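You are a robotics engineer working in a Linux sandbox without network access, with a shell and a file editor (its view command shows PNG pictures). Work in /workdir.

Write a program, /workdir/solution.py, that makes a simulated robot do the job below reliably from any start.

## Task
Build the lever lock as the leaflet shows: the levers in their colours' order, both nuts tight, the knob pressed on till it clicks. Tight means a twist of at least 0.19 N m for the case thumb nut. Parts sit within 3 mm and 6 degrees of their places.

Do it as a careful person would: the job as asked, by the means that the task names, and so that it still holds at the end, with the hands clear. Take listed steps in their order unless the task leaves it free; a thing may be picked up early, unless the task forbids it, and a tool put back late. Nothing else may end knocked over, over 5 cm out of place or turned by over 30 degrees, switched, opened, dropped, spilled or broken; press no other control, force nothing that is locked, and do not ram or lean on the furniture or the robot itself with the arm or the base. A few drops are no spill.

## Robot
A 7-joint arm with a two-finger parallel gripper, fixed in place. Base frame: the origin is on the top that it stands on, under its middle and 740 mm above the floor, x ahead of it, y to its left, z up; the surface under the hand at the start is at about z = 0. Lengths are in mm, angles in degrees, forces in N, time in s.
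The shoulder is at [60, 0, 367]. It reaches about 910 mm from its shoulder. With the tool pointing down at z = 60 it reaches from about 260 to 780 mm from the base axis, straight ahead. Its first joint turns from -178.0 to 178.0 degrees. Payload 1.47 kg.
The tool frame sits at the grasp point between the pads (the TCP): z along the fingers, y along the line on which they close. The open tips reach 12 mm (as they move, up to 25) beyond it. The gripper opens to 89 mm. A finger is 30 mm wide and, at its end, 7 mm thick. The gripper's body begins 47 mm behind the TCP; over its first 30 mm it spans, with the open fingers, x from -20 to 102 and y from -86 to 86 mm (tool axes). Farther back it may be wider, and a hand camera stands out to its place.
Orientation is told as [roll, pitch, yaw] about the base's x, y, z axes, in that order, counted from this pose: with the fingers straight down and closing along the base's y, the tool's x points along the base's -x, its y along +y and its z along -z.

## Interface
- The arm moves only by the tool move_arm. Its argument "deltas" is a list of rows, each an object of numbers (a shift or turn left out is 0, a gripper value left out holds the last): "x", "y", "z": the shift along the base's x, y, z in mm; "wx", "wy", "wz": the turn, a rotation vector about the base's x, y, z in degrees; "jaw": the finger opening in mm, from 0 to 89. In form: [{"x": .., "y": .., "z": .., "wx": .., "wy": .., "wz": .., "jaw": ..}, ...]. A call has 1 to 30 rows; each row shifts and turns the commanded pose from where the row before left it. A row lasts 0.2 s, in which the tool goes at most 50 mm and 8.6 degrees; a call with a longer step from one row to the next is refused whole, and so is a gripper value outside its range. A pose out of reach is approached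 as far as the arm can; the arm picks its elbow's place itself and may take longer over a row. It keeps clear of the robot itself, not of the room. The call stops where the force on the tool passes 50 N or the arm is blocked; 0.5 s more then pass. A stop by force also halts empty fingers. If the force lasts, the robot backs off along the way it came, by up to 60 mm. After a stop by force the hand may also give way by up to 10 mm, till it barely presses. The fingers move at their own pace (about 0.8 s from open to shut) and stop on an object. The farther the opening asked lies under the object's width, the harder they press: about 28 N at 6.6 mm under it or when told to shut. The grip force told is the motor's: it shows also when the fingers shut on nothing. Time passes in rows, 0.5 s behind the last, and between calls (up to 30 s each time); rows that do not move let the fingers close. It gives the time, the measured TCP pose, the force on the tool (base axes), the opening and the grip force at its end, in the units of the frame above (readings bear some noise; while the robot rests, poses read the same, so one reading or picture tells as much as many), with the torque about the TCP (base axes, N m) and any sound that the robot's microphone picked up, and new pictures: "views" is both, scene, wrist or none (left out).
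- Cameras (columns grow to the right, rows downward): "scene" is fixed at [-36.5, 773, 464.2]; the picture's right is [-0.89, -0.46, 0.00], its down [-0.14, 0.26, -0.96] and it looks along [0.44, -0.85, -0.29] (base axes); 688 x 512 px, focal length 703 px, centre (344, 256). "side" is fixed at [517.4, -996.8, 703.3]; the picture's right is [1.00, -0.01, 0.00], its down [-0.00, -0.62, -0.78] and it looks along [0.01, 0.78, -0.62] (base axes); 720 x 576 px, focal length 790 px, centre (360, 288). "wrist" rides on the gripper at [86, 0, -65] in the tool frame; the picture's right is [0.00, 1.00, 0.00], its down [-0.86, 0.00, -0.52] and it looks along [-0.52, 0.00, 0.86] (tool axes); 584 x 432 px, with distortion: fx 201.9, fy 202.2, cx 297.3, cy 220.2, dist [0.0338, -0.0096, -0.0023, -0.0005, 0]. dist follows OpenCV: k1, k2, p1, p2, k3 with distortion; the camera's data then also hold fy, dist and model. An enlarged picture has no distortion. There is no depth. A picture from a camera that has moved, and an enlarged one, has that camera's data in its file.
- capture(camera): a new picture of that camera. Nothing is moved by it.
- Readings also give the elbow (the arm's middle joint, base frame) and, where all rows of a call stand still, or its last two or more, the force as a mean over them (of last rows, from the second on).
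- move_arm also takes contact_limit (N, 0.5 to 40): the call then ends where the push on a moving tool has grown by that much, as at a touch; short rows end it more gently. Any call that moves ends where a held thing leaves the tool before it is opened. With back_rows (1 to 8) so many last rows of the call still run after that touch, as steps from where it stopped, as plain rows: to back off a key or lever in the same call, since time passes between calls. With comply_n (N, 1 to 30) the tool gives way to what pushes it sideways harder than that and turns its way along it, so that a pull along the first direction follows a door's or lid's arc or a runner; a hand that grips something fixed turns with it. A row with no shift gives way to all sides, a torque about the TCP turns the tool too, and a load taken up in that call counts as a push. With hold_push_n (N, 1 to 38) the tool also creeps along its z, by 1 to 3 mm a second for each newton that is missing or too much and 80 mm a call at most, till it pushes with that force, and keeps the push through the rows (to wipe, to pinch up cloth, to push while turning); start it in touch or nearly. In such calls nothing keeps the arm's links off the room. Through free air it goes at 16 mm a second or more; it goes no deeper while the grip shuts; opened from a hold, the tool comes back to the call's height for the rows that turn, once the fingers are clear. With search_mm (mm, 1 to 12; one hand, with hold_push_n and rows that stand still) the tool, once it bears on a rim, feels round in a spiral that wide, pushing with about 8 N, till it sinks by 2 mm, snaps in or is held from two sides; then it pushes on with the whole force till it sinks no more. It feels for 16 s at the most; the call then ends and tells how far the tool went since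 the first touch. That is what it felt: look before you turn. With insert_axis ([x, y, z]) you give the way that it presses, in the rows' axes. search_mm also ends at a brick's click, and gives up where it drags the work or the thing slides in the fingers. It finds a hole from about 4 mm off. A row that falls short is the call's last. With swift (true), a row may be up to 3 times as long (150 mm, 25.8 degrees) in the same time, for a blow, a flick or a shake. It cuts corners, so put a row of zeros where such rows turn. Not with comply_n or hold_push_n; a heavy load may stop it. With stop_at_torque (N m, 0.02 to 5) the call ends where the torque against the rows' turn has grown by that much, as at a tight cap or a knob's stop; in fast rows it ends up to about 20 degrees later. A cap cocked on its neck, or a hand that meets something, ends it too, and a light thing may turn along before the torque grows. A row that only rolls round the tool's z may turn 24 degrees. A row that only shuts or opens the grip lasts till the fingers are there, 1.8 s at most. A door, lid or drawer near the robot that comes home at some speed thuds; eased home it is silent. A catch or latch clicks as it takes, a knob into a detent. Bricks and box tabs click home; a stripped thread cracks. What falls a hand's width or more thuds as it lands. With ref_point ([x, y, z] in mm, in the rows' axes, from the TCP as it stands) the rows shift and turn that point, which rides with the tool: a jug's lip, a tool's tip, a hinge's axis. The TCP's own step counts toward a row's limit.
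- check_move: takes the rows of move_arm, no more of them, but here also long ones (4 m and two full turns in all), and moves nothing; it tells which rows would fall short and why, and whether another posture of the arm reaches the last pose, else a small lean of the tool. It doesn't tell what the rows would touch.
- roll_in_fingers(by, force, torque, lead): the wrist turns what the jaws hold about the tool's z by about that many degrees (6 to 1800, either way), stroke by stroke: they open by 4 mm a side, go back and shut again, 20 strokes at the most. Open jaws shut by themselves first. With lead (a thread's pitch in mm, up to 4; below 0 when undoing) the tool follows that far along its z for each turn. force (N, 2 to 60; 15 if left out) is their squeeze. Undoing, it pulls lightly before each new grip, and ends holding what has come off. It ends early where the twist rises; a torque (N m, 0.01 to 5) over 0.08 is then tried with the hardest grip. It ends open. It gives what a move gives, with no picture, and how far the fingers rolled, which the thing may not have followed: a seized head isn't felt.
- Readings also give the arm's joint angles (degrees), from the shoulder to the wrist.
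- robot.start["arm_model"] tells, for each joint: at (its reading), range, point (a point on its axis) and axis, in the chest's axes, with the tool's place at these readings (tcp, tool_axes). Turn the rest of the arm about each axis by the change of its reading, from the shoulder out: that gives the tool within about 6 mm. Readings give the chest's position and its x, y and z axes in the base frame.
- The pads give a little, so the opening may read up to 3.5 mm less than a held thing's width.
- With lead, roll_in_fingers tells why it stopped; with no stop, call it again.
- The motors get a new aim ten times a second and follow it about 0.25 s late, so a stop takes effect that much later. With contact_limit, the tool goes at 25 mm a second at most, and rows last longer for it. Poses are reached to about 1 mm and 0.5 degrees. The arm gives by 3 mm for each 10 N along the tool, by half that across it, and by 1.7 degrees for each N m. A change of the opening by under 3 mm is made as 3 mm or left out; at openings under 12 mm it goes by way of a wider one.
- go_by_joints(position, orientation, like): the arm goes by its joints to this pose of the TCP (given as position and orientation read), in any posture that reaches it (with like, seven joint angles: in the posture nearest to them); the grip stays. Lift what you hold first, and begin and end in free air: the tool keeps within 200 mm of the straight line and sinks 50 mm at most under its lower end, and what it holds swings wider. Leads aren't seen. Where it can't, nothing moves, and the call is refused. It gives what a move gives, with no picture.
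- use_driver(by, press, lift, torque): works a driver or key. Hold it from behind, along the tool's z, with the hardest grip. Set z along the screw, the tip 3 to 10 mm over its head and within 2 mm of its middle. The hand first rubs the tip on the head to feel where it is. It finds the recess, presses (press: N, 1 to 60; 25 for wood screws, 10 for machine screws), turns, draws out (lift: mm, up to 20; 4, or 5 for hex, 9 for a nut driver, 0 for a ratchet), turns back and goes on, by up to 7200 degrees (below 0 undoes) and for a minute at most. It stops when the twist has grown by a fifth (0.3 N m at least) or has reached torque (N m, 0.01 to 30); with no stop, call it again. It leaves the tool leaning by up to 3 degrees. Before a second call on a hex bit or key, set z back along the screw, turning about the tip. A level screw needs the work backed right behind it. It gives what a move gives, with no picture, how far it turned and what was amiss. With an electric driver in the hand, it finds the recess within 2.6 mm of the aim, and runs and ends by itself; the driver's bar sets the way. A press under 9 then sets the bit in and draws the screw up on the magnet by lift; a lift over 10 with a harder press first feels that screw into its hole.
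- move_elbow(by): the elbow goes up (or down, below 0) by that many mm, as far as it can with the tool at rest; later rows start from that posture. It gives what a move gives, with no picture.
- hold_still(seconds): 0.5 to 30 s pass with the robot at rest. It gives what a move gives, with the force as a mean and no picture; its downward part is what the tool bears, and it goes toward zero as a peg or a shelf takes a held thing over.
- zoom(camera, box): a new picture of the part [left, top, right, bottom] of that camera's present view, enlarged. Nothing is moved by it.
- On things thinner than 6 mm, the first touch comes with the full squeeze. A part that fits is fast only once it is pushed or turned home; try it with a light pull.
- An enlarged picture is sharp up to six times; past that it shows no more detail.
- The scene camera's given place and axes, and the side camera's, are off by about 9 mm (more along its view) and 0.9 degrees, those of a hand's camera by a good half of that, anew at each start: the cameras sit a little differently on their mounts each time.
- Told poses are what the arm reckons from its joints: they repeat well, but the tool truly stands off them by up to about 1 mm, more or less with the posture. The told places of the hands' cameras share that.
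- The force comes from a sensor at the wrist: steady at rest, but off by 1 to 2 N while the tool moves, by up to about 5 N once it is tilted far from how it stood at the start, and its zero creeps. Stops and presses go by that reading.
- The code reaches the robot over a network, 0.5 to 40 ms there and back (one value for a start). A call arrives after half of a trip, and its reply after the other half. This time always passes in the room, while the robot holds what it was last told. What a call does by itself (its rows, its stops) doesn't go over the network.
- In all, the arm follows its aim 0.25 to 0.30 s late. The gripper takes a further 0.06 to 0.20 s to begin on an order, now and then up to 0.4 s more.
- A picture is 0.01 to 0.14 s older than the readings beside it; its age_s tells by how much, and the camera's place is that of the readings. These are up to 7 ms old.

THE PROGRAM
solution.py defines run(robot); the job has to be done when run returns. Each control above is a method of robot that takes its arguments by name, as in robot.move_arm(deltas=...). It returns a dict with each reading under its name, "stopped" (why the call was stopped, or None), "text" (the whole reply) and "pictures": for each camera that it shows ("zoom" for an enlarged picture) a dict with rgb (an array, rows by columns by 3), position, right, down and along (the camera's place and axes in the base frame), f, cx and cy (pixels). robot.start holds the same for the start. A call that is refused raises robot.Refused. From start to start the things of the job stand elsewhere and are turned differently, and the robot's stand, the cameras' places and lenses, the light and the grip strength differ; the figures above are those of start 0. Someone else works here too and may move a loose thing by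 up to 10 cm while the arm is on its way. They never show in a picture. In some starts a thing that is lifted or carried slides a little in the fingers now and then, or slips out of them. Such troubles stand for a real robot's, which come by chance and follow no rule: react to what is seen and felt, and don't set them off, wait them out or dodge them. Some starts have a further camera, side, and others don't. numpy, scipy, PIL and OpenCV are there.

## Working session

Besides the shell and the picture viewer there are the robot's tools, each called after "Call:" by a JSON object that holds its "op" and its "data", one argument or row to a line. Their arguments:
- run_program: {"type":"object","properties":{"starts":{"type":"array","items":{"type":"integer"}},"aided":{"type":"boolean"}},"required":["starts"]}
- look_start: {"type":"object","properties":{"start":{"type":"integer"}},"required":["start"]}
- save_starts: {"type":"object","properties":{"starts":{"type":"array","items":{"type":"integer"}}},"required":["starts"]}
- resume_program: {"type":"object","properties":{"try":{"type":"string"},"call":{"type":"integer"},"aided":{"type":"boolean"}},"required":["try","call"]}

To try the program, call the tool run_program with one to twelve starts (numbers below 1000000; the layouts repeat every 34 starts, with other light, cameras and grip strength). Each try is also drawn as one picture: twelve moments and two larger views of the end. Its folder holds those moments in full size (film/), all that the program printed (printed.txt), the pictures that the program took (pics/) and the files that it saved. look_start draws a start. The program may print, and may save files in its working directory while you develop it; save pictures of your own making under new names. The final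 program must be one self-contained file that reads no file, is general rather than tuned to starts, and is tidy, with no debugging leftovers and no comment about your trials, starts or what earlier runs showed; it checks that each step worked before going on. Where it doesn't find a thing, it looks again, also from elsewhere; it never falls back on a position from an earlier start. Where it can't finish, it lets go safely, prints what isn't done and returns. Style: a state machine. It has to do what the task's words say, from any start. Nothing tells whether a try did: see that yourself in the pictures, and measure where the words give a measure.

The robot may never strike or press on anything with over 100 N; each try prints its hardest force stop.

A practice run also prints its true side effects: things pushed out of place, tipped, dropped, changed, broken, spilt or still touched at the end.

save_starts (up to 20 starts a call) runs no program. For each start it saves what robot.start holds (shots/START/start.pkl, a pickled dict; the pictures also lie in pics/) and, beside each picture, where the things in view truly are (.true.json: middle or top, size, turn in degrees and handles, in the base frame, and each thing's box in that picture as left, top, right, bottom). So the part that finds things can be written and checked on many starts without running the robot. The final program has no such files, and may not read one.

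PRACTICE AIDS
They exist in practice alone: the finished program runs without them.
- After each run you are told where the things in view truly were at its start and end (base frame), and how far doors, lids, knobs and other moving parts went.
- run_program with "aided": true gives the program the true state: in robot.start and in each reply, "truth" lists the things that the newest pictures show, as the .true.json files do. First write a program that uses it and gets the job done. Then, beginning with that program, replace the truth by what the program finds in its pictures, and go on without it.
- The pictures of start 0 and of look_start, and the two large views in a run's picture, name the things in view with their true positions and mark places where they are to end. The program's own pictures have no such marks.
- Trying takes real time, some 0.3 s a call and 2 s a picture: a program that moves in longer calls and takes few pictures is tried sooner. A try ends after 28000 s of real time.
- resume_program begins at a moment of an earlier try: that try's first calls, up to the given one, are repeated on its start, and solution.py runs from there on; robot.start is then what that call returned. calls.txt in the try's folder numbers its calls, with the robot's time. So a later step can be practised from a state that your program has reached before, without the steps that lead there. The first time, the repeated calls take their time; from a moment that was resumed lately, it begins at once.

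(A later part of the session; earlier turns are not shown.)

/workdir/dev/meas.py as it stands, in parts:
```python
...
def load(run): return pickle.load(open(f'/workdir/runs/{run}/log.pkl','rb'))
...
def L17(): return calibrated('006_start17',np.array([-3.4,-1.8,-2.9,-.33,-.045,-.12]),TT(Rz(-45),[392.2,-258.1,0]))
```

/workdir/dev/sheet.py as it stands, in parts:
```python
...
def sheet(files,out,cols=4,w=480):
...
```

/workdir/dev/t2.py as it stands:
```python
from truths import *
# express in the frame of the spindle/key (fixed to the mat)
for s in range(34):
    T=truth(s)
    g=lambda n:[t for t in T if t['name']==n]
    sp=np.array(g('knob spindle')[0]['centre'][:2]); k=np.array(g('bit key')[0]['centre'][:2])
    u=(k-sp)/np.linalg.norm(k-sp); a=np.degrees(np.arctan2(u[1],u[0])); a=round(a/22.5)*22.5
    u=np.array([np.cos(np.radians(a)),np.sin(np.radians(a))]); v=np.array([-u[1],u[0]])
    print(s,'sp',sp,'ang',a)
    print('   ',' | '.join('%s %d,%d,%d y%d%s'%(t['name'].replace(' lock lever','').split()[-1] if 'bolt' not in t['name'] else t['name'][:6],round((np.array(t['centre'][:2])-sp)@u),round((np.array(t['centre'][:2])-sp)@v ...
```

```bash
cd /workdir; cat dev/base0.py; cat dev/shapes_p.py; cat dev/fitdims.py; cat dev/meas.py; cat dev/truths.py
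```

```text
import numpy as np, cv2, time, pickle
from scipy.spatial.transform import Rotation as Rot
R0=np.diag([-1.,1.,-1.])
def rv(v): return Rot.from_rotvec(np.radians(v)).as_matrix()
def rvec(R): return np.degrees(Rot.from_matrix(R).as_rotvec())
def Rz(a): return rv([0,0,a])
def Ry(a): return rv([0,a,0])
def Rx(a): return rv([a,0,0])
def TT(R=np.eye(3),p=(0,0,0)):
    T=np.eye(4);T[:3,:3]=R;T[:3,3]=p;return T
def pose_of(r): return TT(Rot.from_euler('xyz',r['orientation'],degrees=True).as_matrix()@R0,r['position'])
def rpy(T): return Rot.from_matrix(T[:3,:3]@R0).as_euler('xyz',degrees=True)
class Kin:
    def __init__(s,start):
        m=start['arm_model'];c=np.array(start['chest position'])
        s.q0=np.array(m['at']);s.P=np.array(m['point'])+c;s.A=np.array(m['axis']);s.A/=np.linalg.norm(s.A,axis=1)[:,None]
        s.lim=np.array(m['range']);s.T0=TT(Rot.from_matrix(np.array(m['tool_axes']).T).as_matrix(),np.array(m['tcp'])+c)
    def fk(s,q):
        T=np.eye(4);P=[];A=[]
        for i in range(7):
            P.append(T[:3,:3]@s.P[i]+T[:3,3]);A.append(T[:3,:3]@s.A[i])
            R=rv(s.A[i]*(q[i]-s.q0[i]));T=T@TT(R,s.P[i]-R@s.P[i])
        return T@s.T0,np.array(P),np.array(A)
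    def ik(s,T,q=None):
        if q is None:
            az=np.degrees(np.arctan2(T[1,3],T[0,3]-60));yaw=rpy(T)[2]
            q=np.array([az,10,0,110,0,60,(az+180-yaw+180)%360-180])
        q=np.array(q,float)
        for it in range(100):
            F,P,A=s.fk(q)
            e=np.r_[T[:3,3]-F[:3,3],np.radians(rvec(T[:3,:3]@F[:3,:3].T))*300]
            J=np.c_[np.cross(A,F[:3,3]-P),A*300].T
            Ji=J.T@np.linalg.inv(J@J.T+100*np.eye(6))
            n=np.zeros(7);n[2]=-np.radians(q[2])*.3
            dq=np.degrees(Ji@e+(np.eye(7)-np.linalg.pinv(J)@J)@n)
            q=np.clip(q+dq*min(1,15/(abs(dq).max()+1e-9)),s.lim[:,0],s.lim[:,1])
            if abs(dq).max()<.01:break
        return q,np.linalg.norm(e)
CAM=TT(np.array([[0,1,0],[-.8565,0,-.5161],[-.5161,0,.8565]]).T,[85.6,0,-65])
class Arm:
    def __init__(s,robot):
        s.r=robot;s.last=robot.start;s.kin=Kin(robot.start) if 'arm_model' in robot.start else None;s.n=0;s.log=[]
    @property
    def T(s): return pose_of(s.last)
    def rows(s,T,step=45,ang=8):
        A=s.T;d=T[:3,3]-A[:3,3];w=rvec(T[:3,:3]@A[:3,:3].T)
        n=int(max(1,np.ceil(np.linalg.norm(d)/step),np.ceil(np.linalg.norm(w)/ang)))
        return [dict(zip(['x','y','z','wx','wy','wz'],map(float,np.r_[d,w]/n))) for i in range(n)]
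    def go(s,T,jaw=None,step=45,**k):
        rows=s.rows(T,step)
        if jaw is not None: rows[0]['jaw']=jaw
        for i in range(0,len(rows),30):
            s.last=s.r.move_arm(deltas=rows[i:i+30],**k)
            if s.last['stopped']: print('stopped',s.last['stopped']);break
        return s.last
    def jaw(s,w):
        s.last=s.r.move_arm(deltas=[{'jaw':w}]);return s.last
    def joints(s,T):
        q,e=s.kin.ik(T)
        s.last=s.r.go_by_joints(position=T[:3,3].tolist(),orientation=rpy(T).tolist(),like=q.tolist());return s.last
    def shot(s,pt,size,tag=''):
        C=s.T@CAM;p=np.linalg.inv(C)@np.r_[pt,1];x,y=p[:2]/p[2];r2=x*x+y*y;k=1+.0338*r2-.0096*r2*r2
        u,v=297.3+201.9*x*k,220.2+202.2*y*k;h=max(size/2/p[2]*202,48.7)
        u=np.clip(u,h,584-h);v=np.clip(v,h*.74,432-h*.74)
        r=s.r.zoom(camera='wrist',box=[int(u-h),int(v-h*.74),int(u+h),int(v+h*.74)])
        s.keep(r['pictures']['zoom'],tag);return r
    def keep(s,p,tag):
        s.log.append(dict(tag=tag,pic=p,T=s.T,q=s.last['joint angles'],width=s.last['width']))
    def full(s,tag=''):
        r=s.r.capture(camera='wrist');s.keep(r['pictures']['wrist'],tag);return r
    def save(s,f='log.pkl'): pickle.dump(s.log,open(f,'wb'))
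def down(p,yaw,tilt=0):
    return TT(Rz(yaw)@Ry(tilt)@R0,p)
def view(pt,yaw,elev_off,dist,tilt=0):
    """tool pose with the camera dist from pt; the line of sight leans elev_off from the vertical toward the fingers' side"""
    R=Rz(yaw)@Ry(tilt)@R0
    d=Rz(yaw)@np.array([np.sin(np.radians(elev_off)),0,-np.cos(np.radians(elev_off))])
    return TT(R,np.array(pt)-d*dist-R@CAM[:3,3])
# parametrised shapes, for measuring
exec(open('/workdir/src/a_head.py').read()+open('/workdir/src/b_solids.py').read())
VAL={}
def p(n,v): return VAL.setdefault(n,v)
def case():
    X,Y,t,top,fl=p('X',75),p('Y',58),p('wall',3),p('top',61),p('floor',31);base=p('base',29)
    a,b,c,d=p('o1',-38),p('o2',-10),p('o3',23),p('o4',45)
    walls=[(X,a),(X-t,a),(X-t,-Y+t),(-X+t,-Y+t),(-X+t,Y-t),(X-t,Y-t),(X-t,d),(X,d),(X,Y),(-X,Y),(-X,-Y),(X,-Y)]
    S=[Prism(walls,fl,top),block(X-t,X,b,c,fl,top),block(-X,X,-Y,Y,base,fl,.3),block(p('wx0',-88),p('wx1',118),-p('wy',68),p('wy',68),11,base,.2)]
    S+=[tube(p('fx',-42),p('fy',34),p('fri',10.5),p('fro',13),fl,p('frz',36)),tube(p('cx',14),p('cy',4),p('cri',9.5),p('cro',12),fl,p('crz',37)),block(p('cx',0)-9.5,p('nibx',9.2),p('cy',0)-p('nibw',1.5),p('cy',0)+p('nibw',0),fl,p('nibz',37))]
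    r,zt,tip,ta=p('gr',2.5),p('gz',45),p('gtip',1.3),p('gta',3)
    S+=[pin(p('gx',-12.6),p('fy',0)+s*p('gd',8.1),r,fl,zt,tip,ta) for s in (1,-1)]+[pin(p('fx',0)+1.2*0+s*p('hd',7.2),p('hy',14),r,fl,zt,tip,ta) for s in (1,-1)]
    S+=[pin(p('px',-20),p('py',-24),p('pr',2.8),fl,p('pz',61),p('ptip',1.5),p('pta',4))]
    for x,y in ((p('ax',52),p('ay',5)),(p('bx',-58),p('by',-30))):
        S+=[Lathe([(0,fl),(p('postr',5),fl),(p('postr',5),p('postz',61)),(p('studr',3),p('postz',0)),(p('studr',3),p('studz',75)-p('studta',2)),(p('studtip',2),p('studz',0)),(0,p('studz',0))],x,y)]
    S+=[pin(p('kx',100),s*p('ky',30),p('kr',3),base,p('kz',59),p('ktip',1.5),p('kta',4)) for s in (1,-1)]
    return Shape(*S)
def dead():
    return Shape(Prism(rectangle(-62,p('dh',24),-p('dw',13),p('dw',13)),0,p('dt',4),[rectangle(p('ds0',-50.3),p('ds1',-34.8),-p('dsw',3.5),p('dsw',3.5),1.5)]),block(p('dh',24),p('de',62),-p('dhw',13),p('dhw',13),0,p('dhz',18)),pin(p('dsx',-3),0,p('dsr',2.5),p('dt',4),26,p('dstip',1.3),p('dsta',3)))
def lever():
    w=p('lw',14);e=p('le',60);r=p('lr',10);c=p('lc',4)
    out=arc(0,0,r,100,260)+[(p('lk',20),-w)]+arc(e-c,-w+c,c,270,360)+arc(e-c,w-c,c,0,90)+[(p('lk',20),w)]
    x0,x1,x2,x3,g=p('g0',28),p('g1',34.5),p('g2',40.5),p('g3',47),p('gw',7)
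    return Shape(Prism(out,0,3,[arc(0,0,p('lh',3.5)),rectangle(x0,x1,-g,g),rectangle(x2,x3,-g,g)]))
def follower():
    s=p('fs',4.5)
    return Shape(Prism(arc(0,0,p('fr',10)),0,27,[rectangle(-s,s,-s,s)]),block(-p('faw',3.5),p('faw',3.5),-p('fal',26),-9.4,p('fa0',7),p('fa1',15)))
def curtain():
    R,r,s=p('cR',9),p('cr',4.3),p('cs',2.2);A,a=np.degrees(np.arcsin(s/R)),np.degrees(np.arcsin(s/r))
    return Shape(Prism(arc(0,0,R,-180+A,180-A)+arc(0,0,r,180-a,-180+a),0,24))
SIDE=turn(90,0,0)
def latch():
    h=p('Lh',25);z=p('Lz',10)
    return Shape(block(-55,p('Lt',-49.5),-p('Ltw',12),p('Ltw',12),0,p('Ltz',10)),block(p('Lt',0),h,-p('Lw',5),p('Lw',5),0,z),Prism([(h,0),(p('Le',55),0),(p('Le',55),p('Lez',4)),(p('Lb',43),p('LH',18)),(h,p('LH',18))],-p('Lhw',10),p('Lhw',10),frame=SIDE))
def keep():
    X,Y=p('KX',15),p('KY',58);holes=[arc(p('Khx',8),s*p('Khy',30),p('Khr',3.5)) for s in (1,-1)]
    a,b,d=p('Ka',-41),p('Kb',48),p('Kd',1)
    return Shape(Prism([(X,-Y),(X,Y),(-X,Y),(-X,b),(d,b),(d,a),(-X,a),(-X,-Y)],0,p('KZ',32),holes),block(-X,d,a,b,p('Kz',27),p('KZ',32)))
def keyhole(x,y,r,s,e):
    a=np.degrees(np.arcsin(s/r));return arc(x,y,r,-180+a,180-a)+[(e,y+s),(e,y-s)]
def cover():
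    kh=keyhole(p('Ckx',14),p('Cky',4),p('Ckr',4.3),p('Cks',2.2),p('Cke',-1))
    return Shape(Prism(rectangle(-75,75,-58,58),0,4,[arc(52,5,p('Chr',3.8)),arc(-58,-30,p('Chr',3.8)),arc(-42,34,p('Csr',6.5))],trust=.4),Prism(rectangle(p('Cb0',-10),p('Cb1',26),p('Cky',4)-p('Cbw',12),p('Cky',4)+p('Cbw',12),p('Cbr',9)),4,15,[kh]))
def nut():
    r=p('nr',3.3);R=p('nR',12.2);t=p('nt',11.7);c=p('nc',3.9)
    return Shape(Lathe([(c,0),(t,0),(R,.8),(R,12.2),(t,13),(c,13),(r,12.4),(r,.6)]))
def spindle():
    s=p('ss',4)
    return Shape(block(-s,s,-s,s,0,p('sz',31)),pin(0,0,p('sr',5.5),p('sz',31),59,p('stip',3.8),p('sta',4)))
def key():
    return Shape(pin(0,0,p('yr',3.5),0,57,3.5,.01),Prism(arc(0,70,p('yR',14)),-p('yt',3.5),p('yt',3.5),[arc(0,70,p('yh',7))],frame=SIDE),block(p('yb',-13.5),-3,-1.5,1.5,p('yb0',2),p('yb1',18),0))
def knob():
    R,zc,up,dn=p('R',23),p('zc',31),44-p('zc',31),p('dn',13)
    A=np.radians(np.arange(-60,90,7.5))
    head=[(R*np.cos(a)**p('ex',1),zc+(up if a>0 else dn)*np.sign(a)*abs(np.sin(a))**p('ez',1)) for a in A]
    return Shape(Lathe([(5.7,0),(p('foot',14),0),(p('foot',14),p('fz',2)),(p('neck',9),p('nz',5)),(p('neck',9),17)]+head+[(0,44),(0,20),(5.7,20)]))
import sys,time
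from meas import L17,sheet,pickle
from shapes_p import *
import shapes_p
exec(open('/workdir/src/d_vision.py').read())
def draw(view,bodies,others=(),z=1):
    im=cv2.resize(view.rgb[...,::-1],None,fx=z,fy=z,interpolation=cv2.INTER_CUBIC)
    for b in bodies:
        _,w,px,n=view.contour(b,others)
        for q in px: cv2.circle(im,tuple(int(v) for v in (q+.5)*z*16-8),int(12*z),(255,0,255),-1,cv2.LINE_AA,4)
    return im
def fitdims(build,inst,iters=(2.5,1.5,1,.6,.5),fixed=()):
    """inst: list of (pose, [stations: [views]]); every station gets its own small shift"""
    VAL.clear();shape=build();names=[n for n in VAL if n not in fixed];v0=dict(VAL)
    poses=[refine(Body(shape,P),[v for s in S for v in s],slack=.4).pose for P,S in inst]
    offs=[[np.zeros(6) for s in S] for P,S in inst]
    for reach in iters:
        shape=build();core=shape.core;pert=[]
        for n in names:
            for eps in (.004,-.004):
                VAL[n]+=eps;s2=build();VAL[n]-=eps
                if s2.edges.shape==shape.edges.shape and s2.rims.shape==shape.rims.shape:break
            else: s2=shape
            pert.append((s2,eps))
        N=len(names)+sum(6+6*len(S) for P,S in inst);H=np.zeros((N,N));g=np.zeros(N);k=len(names);sc=[]
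        for i,n in enumerate(names): H[i,i]+=1/1.5**2;g[i]+=(v0[n]-VAL[n])/1.5**2
        def raw(s,eye):
            h=s.hide;s.hide=lambda p,e:np.zeros(len(p),bool);r=s.contour(eye)[0];s.hide=h;return r
        from scipy.spatial import cKDTree
        for ii,(P0,S) in enumerate(inst):
            kp=k;k+=6;H[kp:kp+6,kp:kp+6]+=np.eye(6)/25
            for si,st in enumerate(S):
                ks=k;k+=6;pr=1/np.square([.3]*3+[.06]*3);H[ks:ks+6,ks:ks+6]+=np.diag(pr);g[ks:ks+6]-=pr*offs[ii][si]
                piv=apply(poses[ii],shape.middle);P=nudged(poses[ii],offs[ii][si],piv);eye=undo(P,st[0].eye)
                trees=[raw(s2,eye) for s2,e in pert];tr=[cKDTree(t) for t in trees]
                for v in st:
                    pts,w,px,nr=v.contour(Body(shape,P))
                    if len(pts)<8: continue
                    mo=v.motion(pts,nr);s=norm(mo)[:,None];o,stg=v.edges_across(px,nr,int(max(3,reach*np.median(s))));o=o/s
                    b=stg*np.exp(-.5*(o/(reach/2.5))**2);sh=b/(b.sum(1,keepdims=True)+.15);sc.append(b.max(1).mean())
                    J=np.zeros((len(pts),N));loc=undo(P,pts)
                    for j,(t,T,(s2,eps)) in enumerate(zip(trees,tr,pert)):
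                        d,ix=T.query(loc);J[:,j]=np.sum(((t[ix]-loc)@P[:3,:3].T)*mo/s,1)/eps*(d<.05)
                    J[:,kp:kp+6]=J[:,ks:ks+6]=np.c_[mo,np.radians(np.cross(pts-piv,mo))]/s
                    W=w*.3/.15**2;H+=J.T@(J*(W*sh.sum(1))[:,None]);g+=J.T@(W*(sh*o).sum(1))
        x=np.linalg.solve(H,g);sd=np.sqrt(np.diag(np.linalg.inv(H)));k=len(names)
        for i,n in enumerate(names): VAL[n]+=x[i]
        for ii,(P0,S) in enumerate(inst):
            poses[ii]=nudged(poses[ii],x[k:k+6],apply(poses[ii],shape.middle));k+=6
            for si in range(len(S)): offs[ii][si]+=x[k:k+6];k+=6
    print(build.__name__,'score %.2f'%np.mean(sc),' '.join('%s=%.2f%s'%(n,VAL[n],'?' if sd[i]>.15 else '') for i,n in enumerate(names)))
    for P,o in zip(poses,offs): print('   pose',P[:3,3].round(2),rotation_vector(P).round(2),'offs',np.std(o,0).round(2))
    shape=build()
    return [draw(v,[Body(shape,nudged(P,o,apply(P,shape.middle)))]) for P,O,(_,S) in zip(poses,offs,inst) for o,st in zip(O,S) for v in st]
def stations(L,tag,pick=None):
    d={}
    for l in L:
        if l['tag']==tag: d.setdefault(l['st'],[]).append(View(l['pic'],l['C']))
    return [v if pick is None else [v[pick]] for v in d.values()]
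if __name__=='__main__':
    L=L17();S=lambda *a:stations(L,*a);out=[]
    jobs=dict(case=(case,[(shift(-46,121),S('case'))]),dead=(dead,[(shift(-195,39,18)@turn(z=90),S('dead'))]),
      lever=(lever,[(shift(-322,174+d,19),S('lever',i)) for i,d in enumerate((0,-58,58))]),follower=(follower,[(shift(175,54,11),S('follower'))]),curtain=(curtain,[(shift(120,51,11),S('curtain'))]),
      latch=(latch,[(shift(-201,175,11)@turn(z=73),S('latch'))]),keep=(keep,[(shift(53,-66)@turn(z=-74),S('keep'))]),cover=(cover,[(shift(192,191,19),S('cover'))]),
      nut=(nut,[(shift(-118,-131),S('nut'))]),spindle=(spindle,[(shift(0,1,11),S('spindle'))]),key=(key,[(shift(65,1,11),S('key'))]),knob=(knob,[(shift(240,66,11),S('knob'))]))
    for n in sys.argv[1:]:
        t=time.time();ims=fitdims(*jobs[n],fixed=('X','fx') if 0 else ());out+=[ims[1],ims[len(ims)*2//3]]
    sheet(out,'s.png',min(len(out),4),500)
import pickle,cv2,numpy as np,sys
from base0 import *
from sheet import sheet
def camT(p):
    R=np.c_[p['right'],p['down'],p['along']];U,_,V=np.linalg.svd(R);return TT(U@V,p['position'])
def load(run): return pickle.load(open(f'/workdir/runs/{run}/log.pkl','rb'))
NOM=TT(np.array([[0,1,0],[-.8562,0,-.5167],[-.5167,0,.8562]]).T,[86,0,-65])
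def calibrated(run,he,M):
    L=load(run);st=-1
    for l in L:
        if 'dist' in l['pic']: st+=1
        l['st']=st;C=camT(l['pic']);C[:3,3]=(C[:3,3]+(l['T']@NOM)[:3,3])/2
        l['C']=np.linalg.inv(M)@C@TT(rv(he[3:]),he[:3])
    return L
def ortho(L,ids,O,a,b,ra,rb,s=6,grid=10):
    """picture of the plane O+x a+y b"""
    X,Y=np.meshgrid(np.arange(ra[0],ra[1],1/s),np.arange(rb[1],rb[0],-1/s))
    Pw=np.array(O)+X[...,None]*np.array(a)+Y[...,None]*np.array(b);out=np.zeros(X.shape+(3,),'u1')
    for i in ids:
        p=L[i]['pic'];C=L[i]['C'];P=(Pw-C[:3,3])@C[:3,:3];x,y=P[...,0]/P[...,2],P[...,1]/P[...,2]
        if 'dist' in p:
            r2=x*x+y*y;k1,k2,p1,p2,_=p['dist'];k=1+k1*r2+k2*r2*r2;x,y=x*k+2*p1*x*y+p2*(r2+2*x*x),y*k+p1*(r2+2*y*y)+2*p2*x*y
        u=x*p['f']+p['cx']-.5;v=y*p.get('fy',p['f'])+p['cy']-.5;H,W=p['rgb'].shape[:2]
        ok=(u>0)&(u<W-1)&(v>0)&(v<H-1)&(P[...,2]>0)
        out[ok]=cv2.remap(p['rgb'][...,::-1],u.astype('f4'),v.astype('f4'),cv2.INTER_LINEAR)[ok]
    g=out.copy()
    for x in range(int(np.ceil(ra[0]/grid))*grid,int(ra[1]),grid):
        cv2.line(g,(int((x-ra[0])*s),0),(int((x-ra[0])*s),9999),(255,0,255),1)
    for y in range(int(np.ceil(rb[0]/grid))*grid,int(rb[1]),grid):
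        cv2.line(g,(0,int((rb[1]-y)*s)),(9999,int((rb[1]-y)*s)),(255,0,255),1)
    out=cv2.addWeighted(out,.7,g,.3,0)
    for x in range(int(np.ceil(ra[0]/grid))*grid,int(ra[1]),grid): cv2.putText(out,str(x),(int((x-ra[0])*s)+1,10),0,.36,(0,0,255),1)
    for y in range(int(np.ceil(rb[0]/grid))*grid,int(rb[1]),grid): cv2.putText(out,str(y),(0,int((rb[1]-y)*s)-2),0,.36,(0,0,255),1)
    cv2.putText(out,f'{ids[-1]} c={C[:3,3].round().tolist()} O={O}',(30,26),0,.45,(255,0,0),1)
    return out
def tile(rows,out='s.png'):
    R=[]
    for r in rows:
        H=max(i.shape[0] for i in r);R.append(np.hstack([np.pad(i,((0,H-i.shape[0]),(0,3),(0,0))) for i in r]))
    W=max(i.shape[1] for i in R);cv2.imwrite(out,np.vstack([np.pad(i,((0,3),(0,W-i.shape[1]),(0,0))) for i in R]))
EX,EY,EZ=np.eye(3)
def L17(): return calibrated('006_start17',np.array([-3.4,-1.8,-2.9,-.33,-.045,-.12]),TT(Rz(-45),[392.2,-258.1,0]))
import json,glob,pickle,sys
import numpy as np
def truth(s):
    out=[]
    for f in sorted(glob.glob(f'/workdir/shots/{s}/pics/*.true.json')):
        for t in json.load(open(f))['things']:
            if not any(o['name']==t['name'] and o['centre']==t['centre'] for o in out): out.append(t)
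    return out
if __name__=='__main__':
  for s in range(40):
    try: d=pickle.load(open(f'/workdir/shots/{s}/start.pkl','rb'))
    except: continue
    T=truth(s)
    g=lambda n:[t for t in T if t['name']==n]
    db=g('dead bolt')
    print(s,list(d['pictures']),d['position'],len(T),db and (db[0]['centre'],db[0]['yaw']), 'scene',d['pictures']['scene']['position'],d['pictures']['scene']['f'],d['pictures']['wrist']['f'], d['pictures']['wrist']['rgb'].shape)
```

View /workdir/dev/s.png

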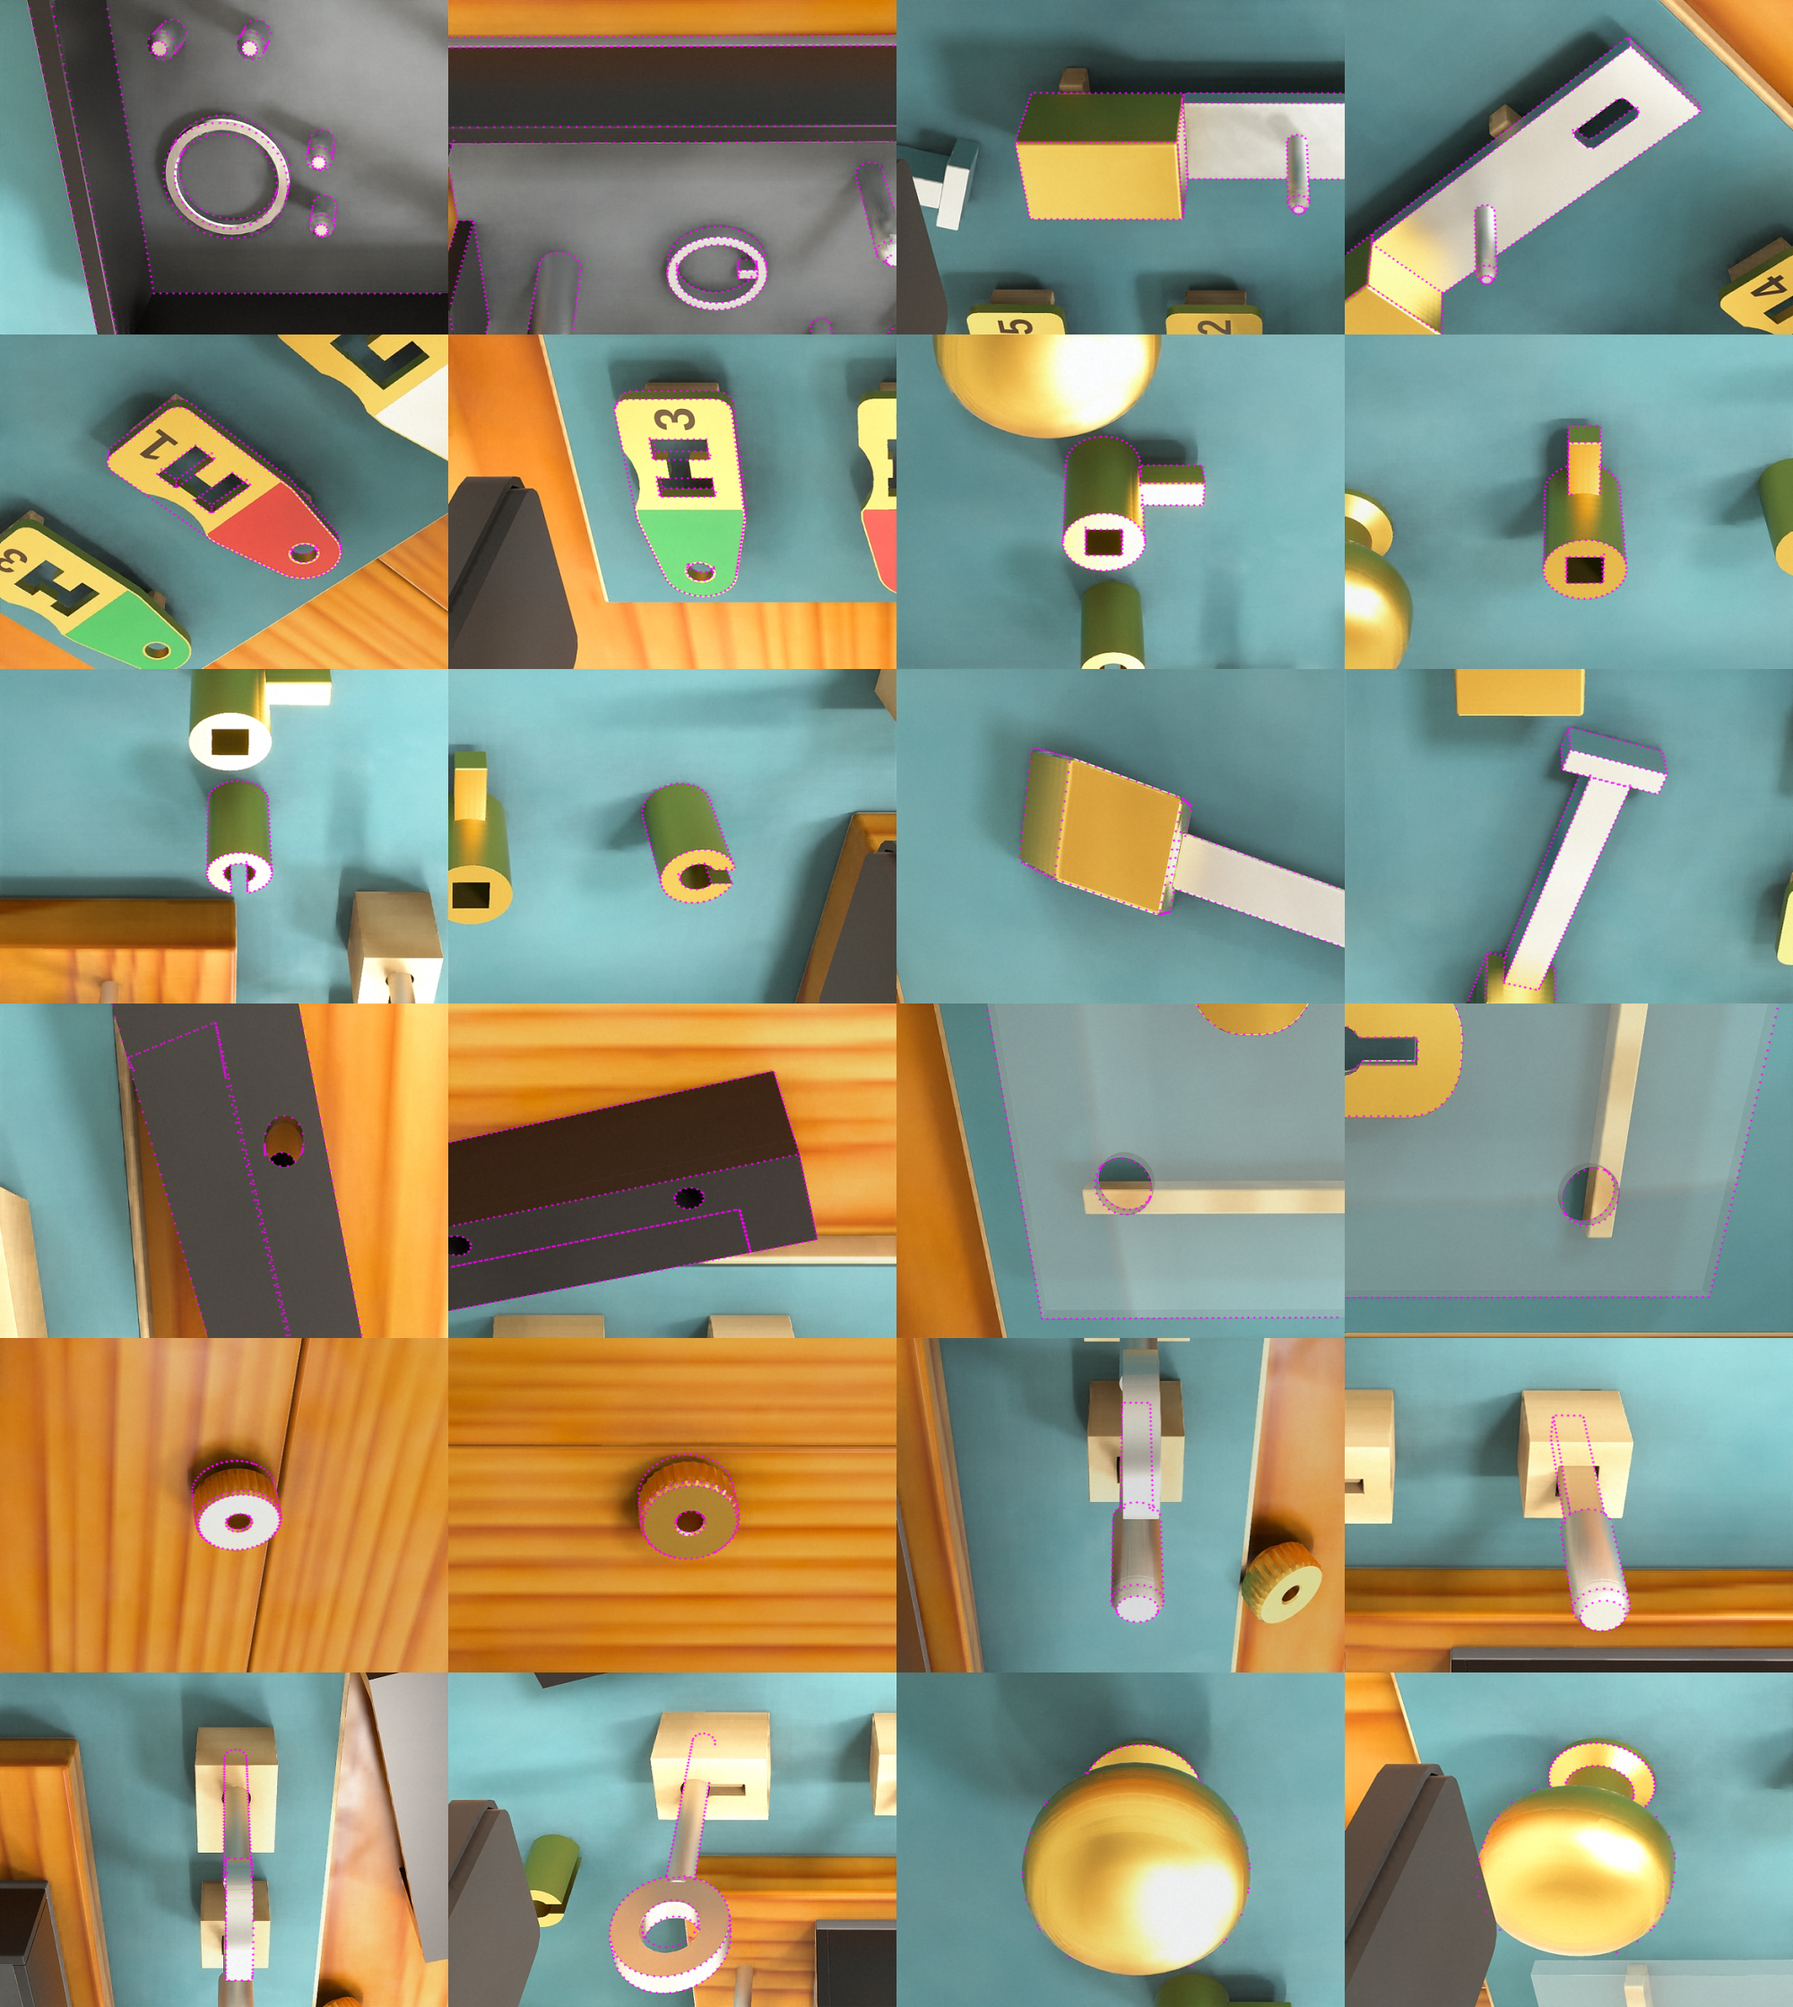

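View /workdir/start0/pics/000_side.png

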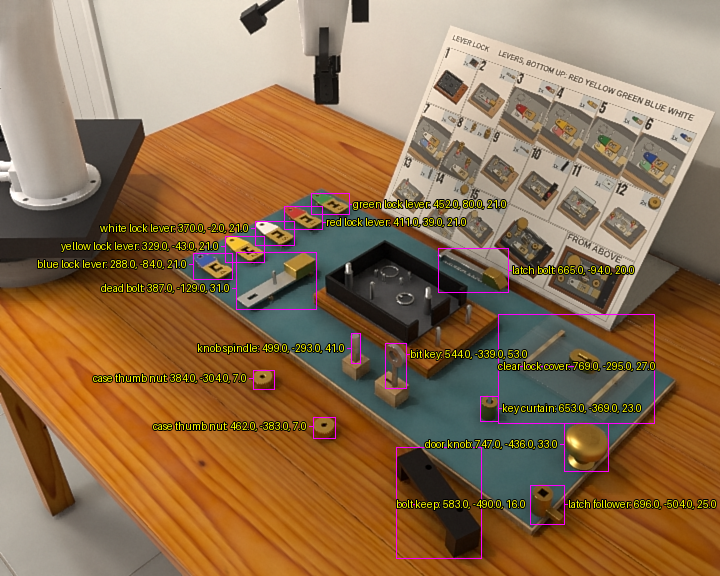

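View /workdir/start0/pics/000_scene.png

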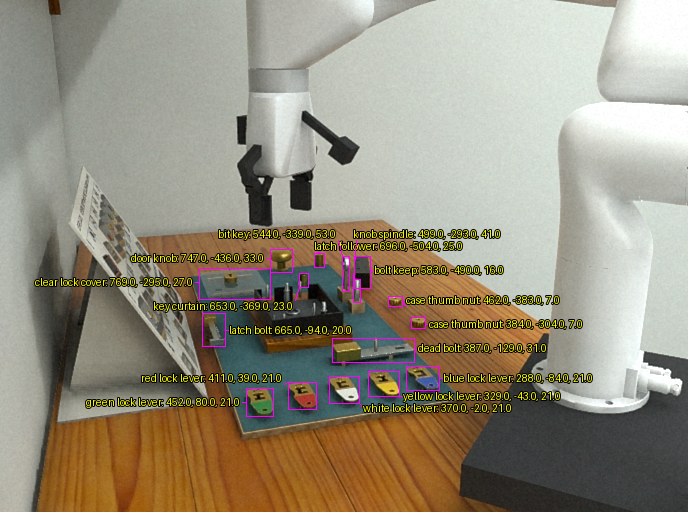

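```bash
cd /workdir/dev; cat sheet.py; cat tags.py; python3 - <<'E'
from meas import *
L=L17()
from collections import OrderedDict
d=OrderedDict()
for i,l in enumerate(L): d.setdefault(l['tag'],[]).append(i)
print({k:(v[0],v[-1]) for k,v in d.items()})
ims=[cv2.resize(L[i]['pic']['rgb'][...,::-1],None,fx=1.6,fy=1.6,interpolation=cv2.INTER_CUBIC) for i in (234,233)]
cv2.imwrite('s.png',np.hstack(ims))
E
cat ../shots/0/pics/000_side.true.json | head -c 1800
```

```text
import sys,cv2,numpy as np
def sheet(files,out,cols=4,w=480):
    import os
    if os.path.exists(out): os.remove(out)
    ims=[]
    for f in files:
        im=cv2.imread(f) if isinstance(f,str) else f
        h=int(im.shape[0]*w/im.shape[1]); im=cv2.resize(im,(w,h),interpolation=cv2.INTER_AREA if im.shape[1]>w else cv2.INTER_CUBIC)
        if isinstance(f,str): cv2.putText(im,f[-28:],(3,14),0,0.45,(0,255,255),1)
        ims.append(im)
    H=max(i.shape[0] for i in ims)
    rows=(len(ims)+cols-1)//cols
    S=np.zeros((rows*H,cols*w,3),np.uint8)
    for i,im in enumerate(ims): S[(i//cols)*H:(i//cols)*H+im.shape[0],(i%cols)*w:(i%cols+1)*w]=im
    cv2.imwrite(out,S)
if __name__=='__main__':
    sheet(sys.argv[4:],sys.argv[1],int(sys.argv[2]),int(sys.argv[3]))
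import pickle,sys,cv2
from sheet import sheet
def tagged(run,tags,sel=None):
    L=pickle.load(open(f'/workdir/runs/{run}/log.pkl','rb'));out=[]
    for i,l in enumerate(L):
        if l['tag'] in tags:
            im=l['pic']['rgb'][...,::-1].copy();cv2.putText(im,str(i),(4,24),0,.8,(255,0,255),2);out.append(im)
    return out if sel is None else [out[i] for i in sel]
if __name__=='__main__':
    ims=tagged(sys.argv[1],sys.argv[2].split(','),eval(sys.argv[5]) if len(sys.argv)>5 else None);print(len(ims))
    sheet(ims,'s.png',int(sys.argv[3]),int(sys.argv[4]))
{'full': (0, 222), 'case': (1, 55), 'lever': (57, 67), 'dead': (69, 82), 'latch': (84, 97), 'spindle': (99, 120), 'key': (100, 121), 'keep': (123, 145), 'nut': (147, 168), 'nutlean': (148, 169), 'curtain': (171, 199), 'follower': (172, 200), 'knob': (173, 201), 'cover': (203, 226), 'leaf': (227, 236)}
{"time_s": 0.0, "things": [{"name": "dead bolt", "centre": [387.0, -129.0, 31.0], "size": [124.0, 26.0, 26.0], "yaw": 45.0, "tilt": 0, "foot_top_z": [18.0, 44.0], "box": [236, 252, 316, 309]}, {"name": "red lock lever", "centre": [411.0, 39.0, 21.0], "size": [70.0, 28.0, 3.0], "yaw": -45.0, "tilt": 0, "foot_top_z": [19.0, 22.0], "box": [284, 206, 322, 229]}, {"name": "yellow lock lever", "centre": [329.0, -43.0, 21.0], "size": [70.0, 28.0, 3.0], "yaw": -45.0, "tilt": 0, "foot_top_z": [19.0, 22.0], "box": [225, 236, 264, 262]}, {"name": "green lock lever", "centre": [452.0, 80.0, 21.0], "size": [70.0, 28.0, 3.0], "yaw": -45.0, "tilt": 0, "foot_top_z": [19.0, 22.0], "box": [311, 193, 349, 214]}, {"name": "blue lock lever", "centre": [288.0, -84.0, 21.0], "size": [70.0, 28.0, 3.0], "yaw": -45.0, "tilt": 0, "foot_top_z": [19.0, 22.0], "box": [193, 253, 232, 279]}, {"name": "white lock lever", "centre": [370.0, -2.0, 21.0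], "size": [70.0, 28.0, 3.0], "yaw": -45.0, "tilt": 0, "foot_top_z": [19.0, 22.0], "box": [255, 221, 294, 245]}, {"name": "key curtain", "centre": [653.0, -369.0, 23.0], "size": [18.0, 18.0, 24.0], "yaw": -96.0, "tilt": 0, "foot_top_z": [11.0, 35.0], "box": [480, 396, 498, 421]}, {"name": "latch follower", "centre": [696.0, -504.0, 25.0], "size": [20.0, 36.0, 27.0], "yaw": 43.0, "tilt": 0, "foot_top_z": [11.0, 38.0], "box": [530, 485, 564, 524]}, {"name": "latch bolt", "centre": [665.0, -94.0, 20.0], "size": [110.0, 24.0, 18.0], "yaw": -44.0, "tilt": 0, "foot_top_z": [11.0, 29.0], "box": [438, 248, 508, 292]}, {"name": "bolt keep", "centre": [583.0, -490.0, 16.0], "size": [30.0, 116.0, 32.0], "yaw": 28.0, "tilt": 0, "foot_top_z": [0.0, 32.0], "box": [396, 447, 481, 558]}, {"name": "clear lock cover", "centre": [769.0, -295.0, 27.0], "size": [150.0, 116.0, 15
```

View /workdir/dev/s.png

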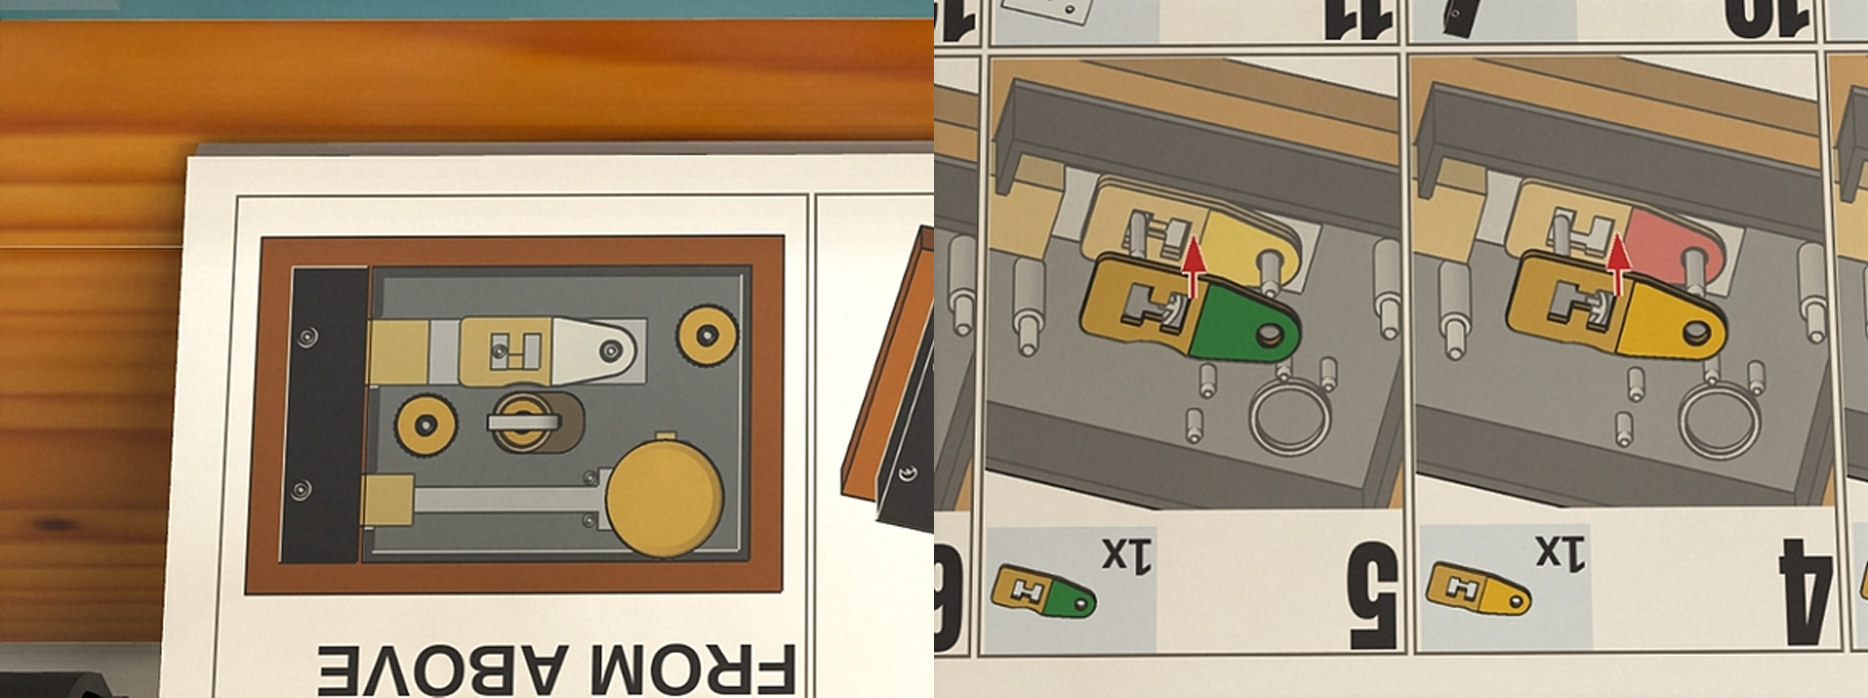

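```bash
cd /workdir/dev; python3 - <<'E'
from sheet import sheet
import pickle,cv2
ims=[]
for s in range(34):
    d=pickle.load(open(f'/workdir/shots/{s}/start.pkl','rb'))
    im=d['pictures']['side']['rgb'][...,::-1].copy();cv2.putText(im,str(s),(5,50),0,2,(255,0,255),4);ims.append(im)
sheet(ims,'s.png',6,330)
E
python3 t2.py | cut -c1-260 | head -36
```

```text
0 sp [ 499. -293.] ang -45.0
    key 64,-1,53 y0 | blue -297,-1,21 y0 | bolt k 199,-80,16 y73 | nut 37,-90,7 y133 | nut -74,-89,7 y-171 | cover 192,190,27 y0 | dead b -195,37,31 y90 | knob 276,74,33 y171 | green -297,231,21 y0 | curtain 163,55,23 y-51 | latch  -23,258,20 y1 | follower 288
1 sp [ 428. -293.] ang -45.0
    key 65,0,53 y0 | blue -297,-1,21 y0 | bolt k 75,-96,16 y-107 | nut -124,-103,7 y-59 | nut -134,-46,9 y-2 T28 | cover 192,190,27 y0 | dead b -194,37,31 y90 | knob 240,64,33 y0 | green -297,231,21 y0 | curtain 120,49,23 y0 | latch  -170,243,20 y-28 | followe
2 sp [510.  95.] ang 0.0
    key 65,0,53 y0 | blue -297,-1,21 y0 | bolt k 167,-47,24 y68 T15 | nut -96,-83,7 y81 | nut -7,-131,7 y9 | cover 192,190,27 y0 | dead b -198,40,31 y68 | knob 240,65,33 y0 | green -297,231,21 y0 | curtain 120,50,23 y0 | latch  -182,239,20 y177 | follower 258,
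3 sp [ 392. -329.] ang -45.0
    key 65,0,53 y0 | blue -296,-1,21 y0 | bolt k 131,-50,25 y10 T9 | nut -146,-43,11 y0 T46 | nut -45,-95,7 y-78 | cover 192,191,27 y0 | dead b -195,38,31 y90 | knob 240,65,33 y0 | green -297,232,21 y0 | curtain 274,13,23 y-66 | latch  -194,190,20 y90 | follow
4 sp [ 499. -293.] ang -45.0
    key 64,-1,53 y0 | blue -297,-1,21 y0 | bolt k 170,-74,22 y135 T7 | nut -72,-89,7 y-91 | nut -99,-45,9 y-24 T31 | cover 192,190,27 y0 | dead b -195,37,31 y90 | knob 240,64,33 y0 | green -297,231,21 y0 | curtain 120,49,23 y0 | latch  -86,235,20 y24 | followe
5 sp [ 463. -329.] ang -45.0
    key 65,0,53 y0 | blue -297,-1,21 y0 | bolt k 99,-98,16 y31 | nut -108,-108,7 y-32 | nut -7,-44,9 y16 T31 | cover 192,190,27 y0 | dead b -195,38,31 y90 | knob 277,83,33 y168 | green -297,232,21 y0 | curtain 120,50,23 y0 | latch  -194,190,20 y90 | follower 2
6 sp [ 392. -329.] ang -45.0
    key 65,0,53 y0 | blue -296,-1,21 y0 | bolt k 203,-91,22 y21 T6 | nut -20,-71,7 y118 | nut -115,-89,7 y-175 | cover 192,191,27 y0 | dead b -238,37,24 y88 | knob 240,65,33 y0 | green -297,232,21 y0 | curtain 120,51,23 y0 | latch  -194,190,20 y90 | follower 3
7 sp [ 534. -258.] ang -45.0
    key 65,0,53 y0 | blue -297,-1,21 y0 | bolt k 165,-7,27 y90 | nut 49,-61,7 y-51 | nut -109,-83,7 y-109 | cover 192,190,27 y0 | dead b -195,38,31 y90 | knob 212,78,33 y98 | green -297,231,21 y0 | curtain 145,52,23 y0 | latch  -201,181,20 y-123 | follower 269
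8 sp [ 428. -293.] ang -45.0
    key 65,0,53 y0 | blue -297,-1,21 y0 | bolt k 72,-82,15 y-88 T90 | nut -48,-102,7 y-39 | nut -78,-27,18 y164 | cover 192,190,27 y0 | dead b -183,45,31 y101 | knob 273,79,33 y-38 | green -297,231,21 y0 | curtain 226,-86,12 y52 | latch  8,254,20 y-168 | follo
9 sp [ 392. -329.] ang -45.0
    key 65,0,53 y0 | blue -296,-1,21 y0 | bolt k 217,-54,24 y-40 T8 | nut -61,-27,18 y-21 | nut -134,-127,7 y-48 | cover 192,191,27 y0 | dead b -195,38,31 y90 | knob 267,74,33 y18 | green -297,232,21 y0 | curtain 120,51,23 y0 | latch  -185,255,20 y-1 | followe
10 sp [ 463. -329.] ang -45.0
    key 65,0,53 y0 | blue -297,-1,21 y0 | bolt k 122,-74,16 y97 | nut -71,-48,12 y10 T90 | nut -8,-121,7 y33 | cover 192,190,27 y0 | dead b -195,38,31 y90 | knob 235,91,33 y-6 | green -297,232,21 y0 | curtain 138,49,23 y-45 | latch  -215,216,20 y-115 | followe
11 sp [ 428. -293.] ang -45.0
    key 65,0,53 y0 | blue -297,-1,21 y0 | bolt k 165,-7,27 y90 | nut -137,-83,7 y97 | nut -69,-105,7 y-95 | cover 192,190,27 y0 | dead b -201,40,29 y48 T5 | knob 240,64,33 y0 | green -297,231,21 y0 | curtain 120,49,23 y0 | latch  -195,190,20 y90 | follower 278
12 sp [ 392. -400.] ang -45.0
    key 64,1,53 y0 | blue -297,0,21 y0 | bolt k 128,-97,16 y-59 | nut 6,-113,7 y20 | nut -102,8,18 y-132 | cover 192,191,27 y0 | dead b -195,38,31 y90 | knob 228,81,33 y175 | green -297,232,21 y0 | curtain 288,23,23 y-49 | latch  -195,191,20 y90 | follower 175
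13 sp [ 392. -258.] ang -45.0
    key 65,0,53 y0 | blue -296,-1,21 y0 | bolt k 210,-59,24 y175 T8 | nut -81,-4,18 y-23 | nut -32,-134,7 y149 | cover 193,190,27 y0 | dead b -195,38,31 y90 | knob 364,70,21 y34 T173 | green -296,231,21 y0 | curtain 98,54,23 y167 | latch  -187,247,20 y-177 | f
14 sp [ 428. -293.] ang -45.0
    key 65,0,53 y0 | blue -297,-1,21 y0 | bolt k 185,-76,22 y-139 T7 | nut -54,-170,7 y-106 | nut -150,-4,18 y-60 | cover 192,190,27 y0 | dead b -194,37,31 y90 | knob 255,62,33 y-4 | green -297,231,21 y0 | curtain 267,-56,9 y1 T90 | latch  -221,168,20 y90 | fo
15 sp [ 357. -364.] ang -45.0
    key 65,0,53 y0 | blue -297,-1,21 y0 | bolt k 214,-55,16 y89 | nut -138,-86,7 y57 | nut 26,-107,7 y87 | cover 192,190,27 y0 | dead b -195,38,31 y90 | knob 260,93,33 y-83 | green -297,231,21 y0 | curtain 120,49,23 y0 | latch  -194,190,20 y90 | follower 237,9
16 sp [ 428. -223.] ang -45.0
    key 65,0,53 y0 | blue -298,-1,21 y0 | bolt k 206,-35,27 y116 | nut 40,-78,7 y16 | nut -101,11,18 y-64 | cover 192,190,27 y0 | dead b -195,38,31 y90 | knob 231,81,33 y146 | green -298,231,21 y0 | curtain 133,52,23 y161 | latch  -198,160,20 y144 | follower 1
17 sp [ 392. -258.] ang -45.0
    key 65,0,53 y0 | blue -296,-1,21 y0 | bolt k 53,-66,16 y-74 | nut -72,-45,9 y33 T29 | nut -118,-131,7 y-53 | cover 193,190,27 y0 | dead b -195,38,31 y90 | knob 240,65,33 y0 | green -296,231,21 y0 | curtain 121,50,23 y0 | latch  -201,175,20 y73 | follower 1
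```

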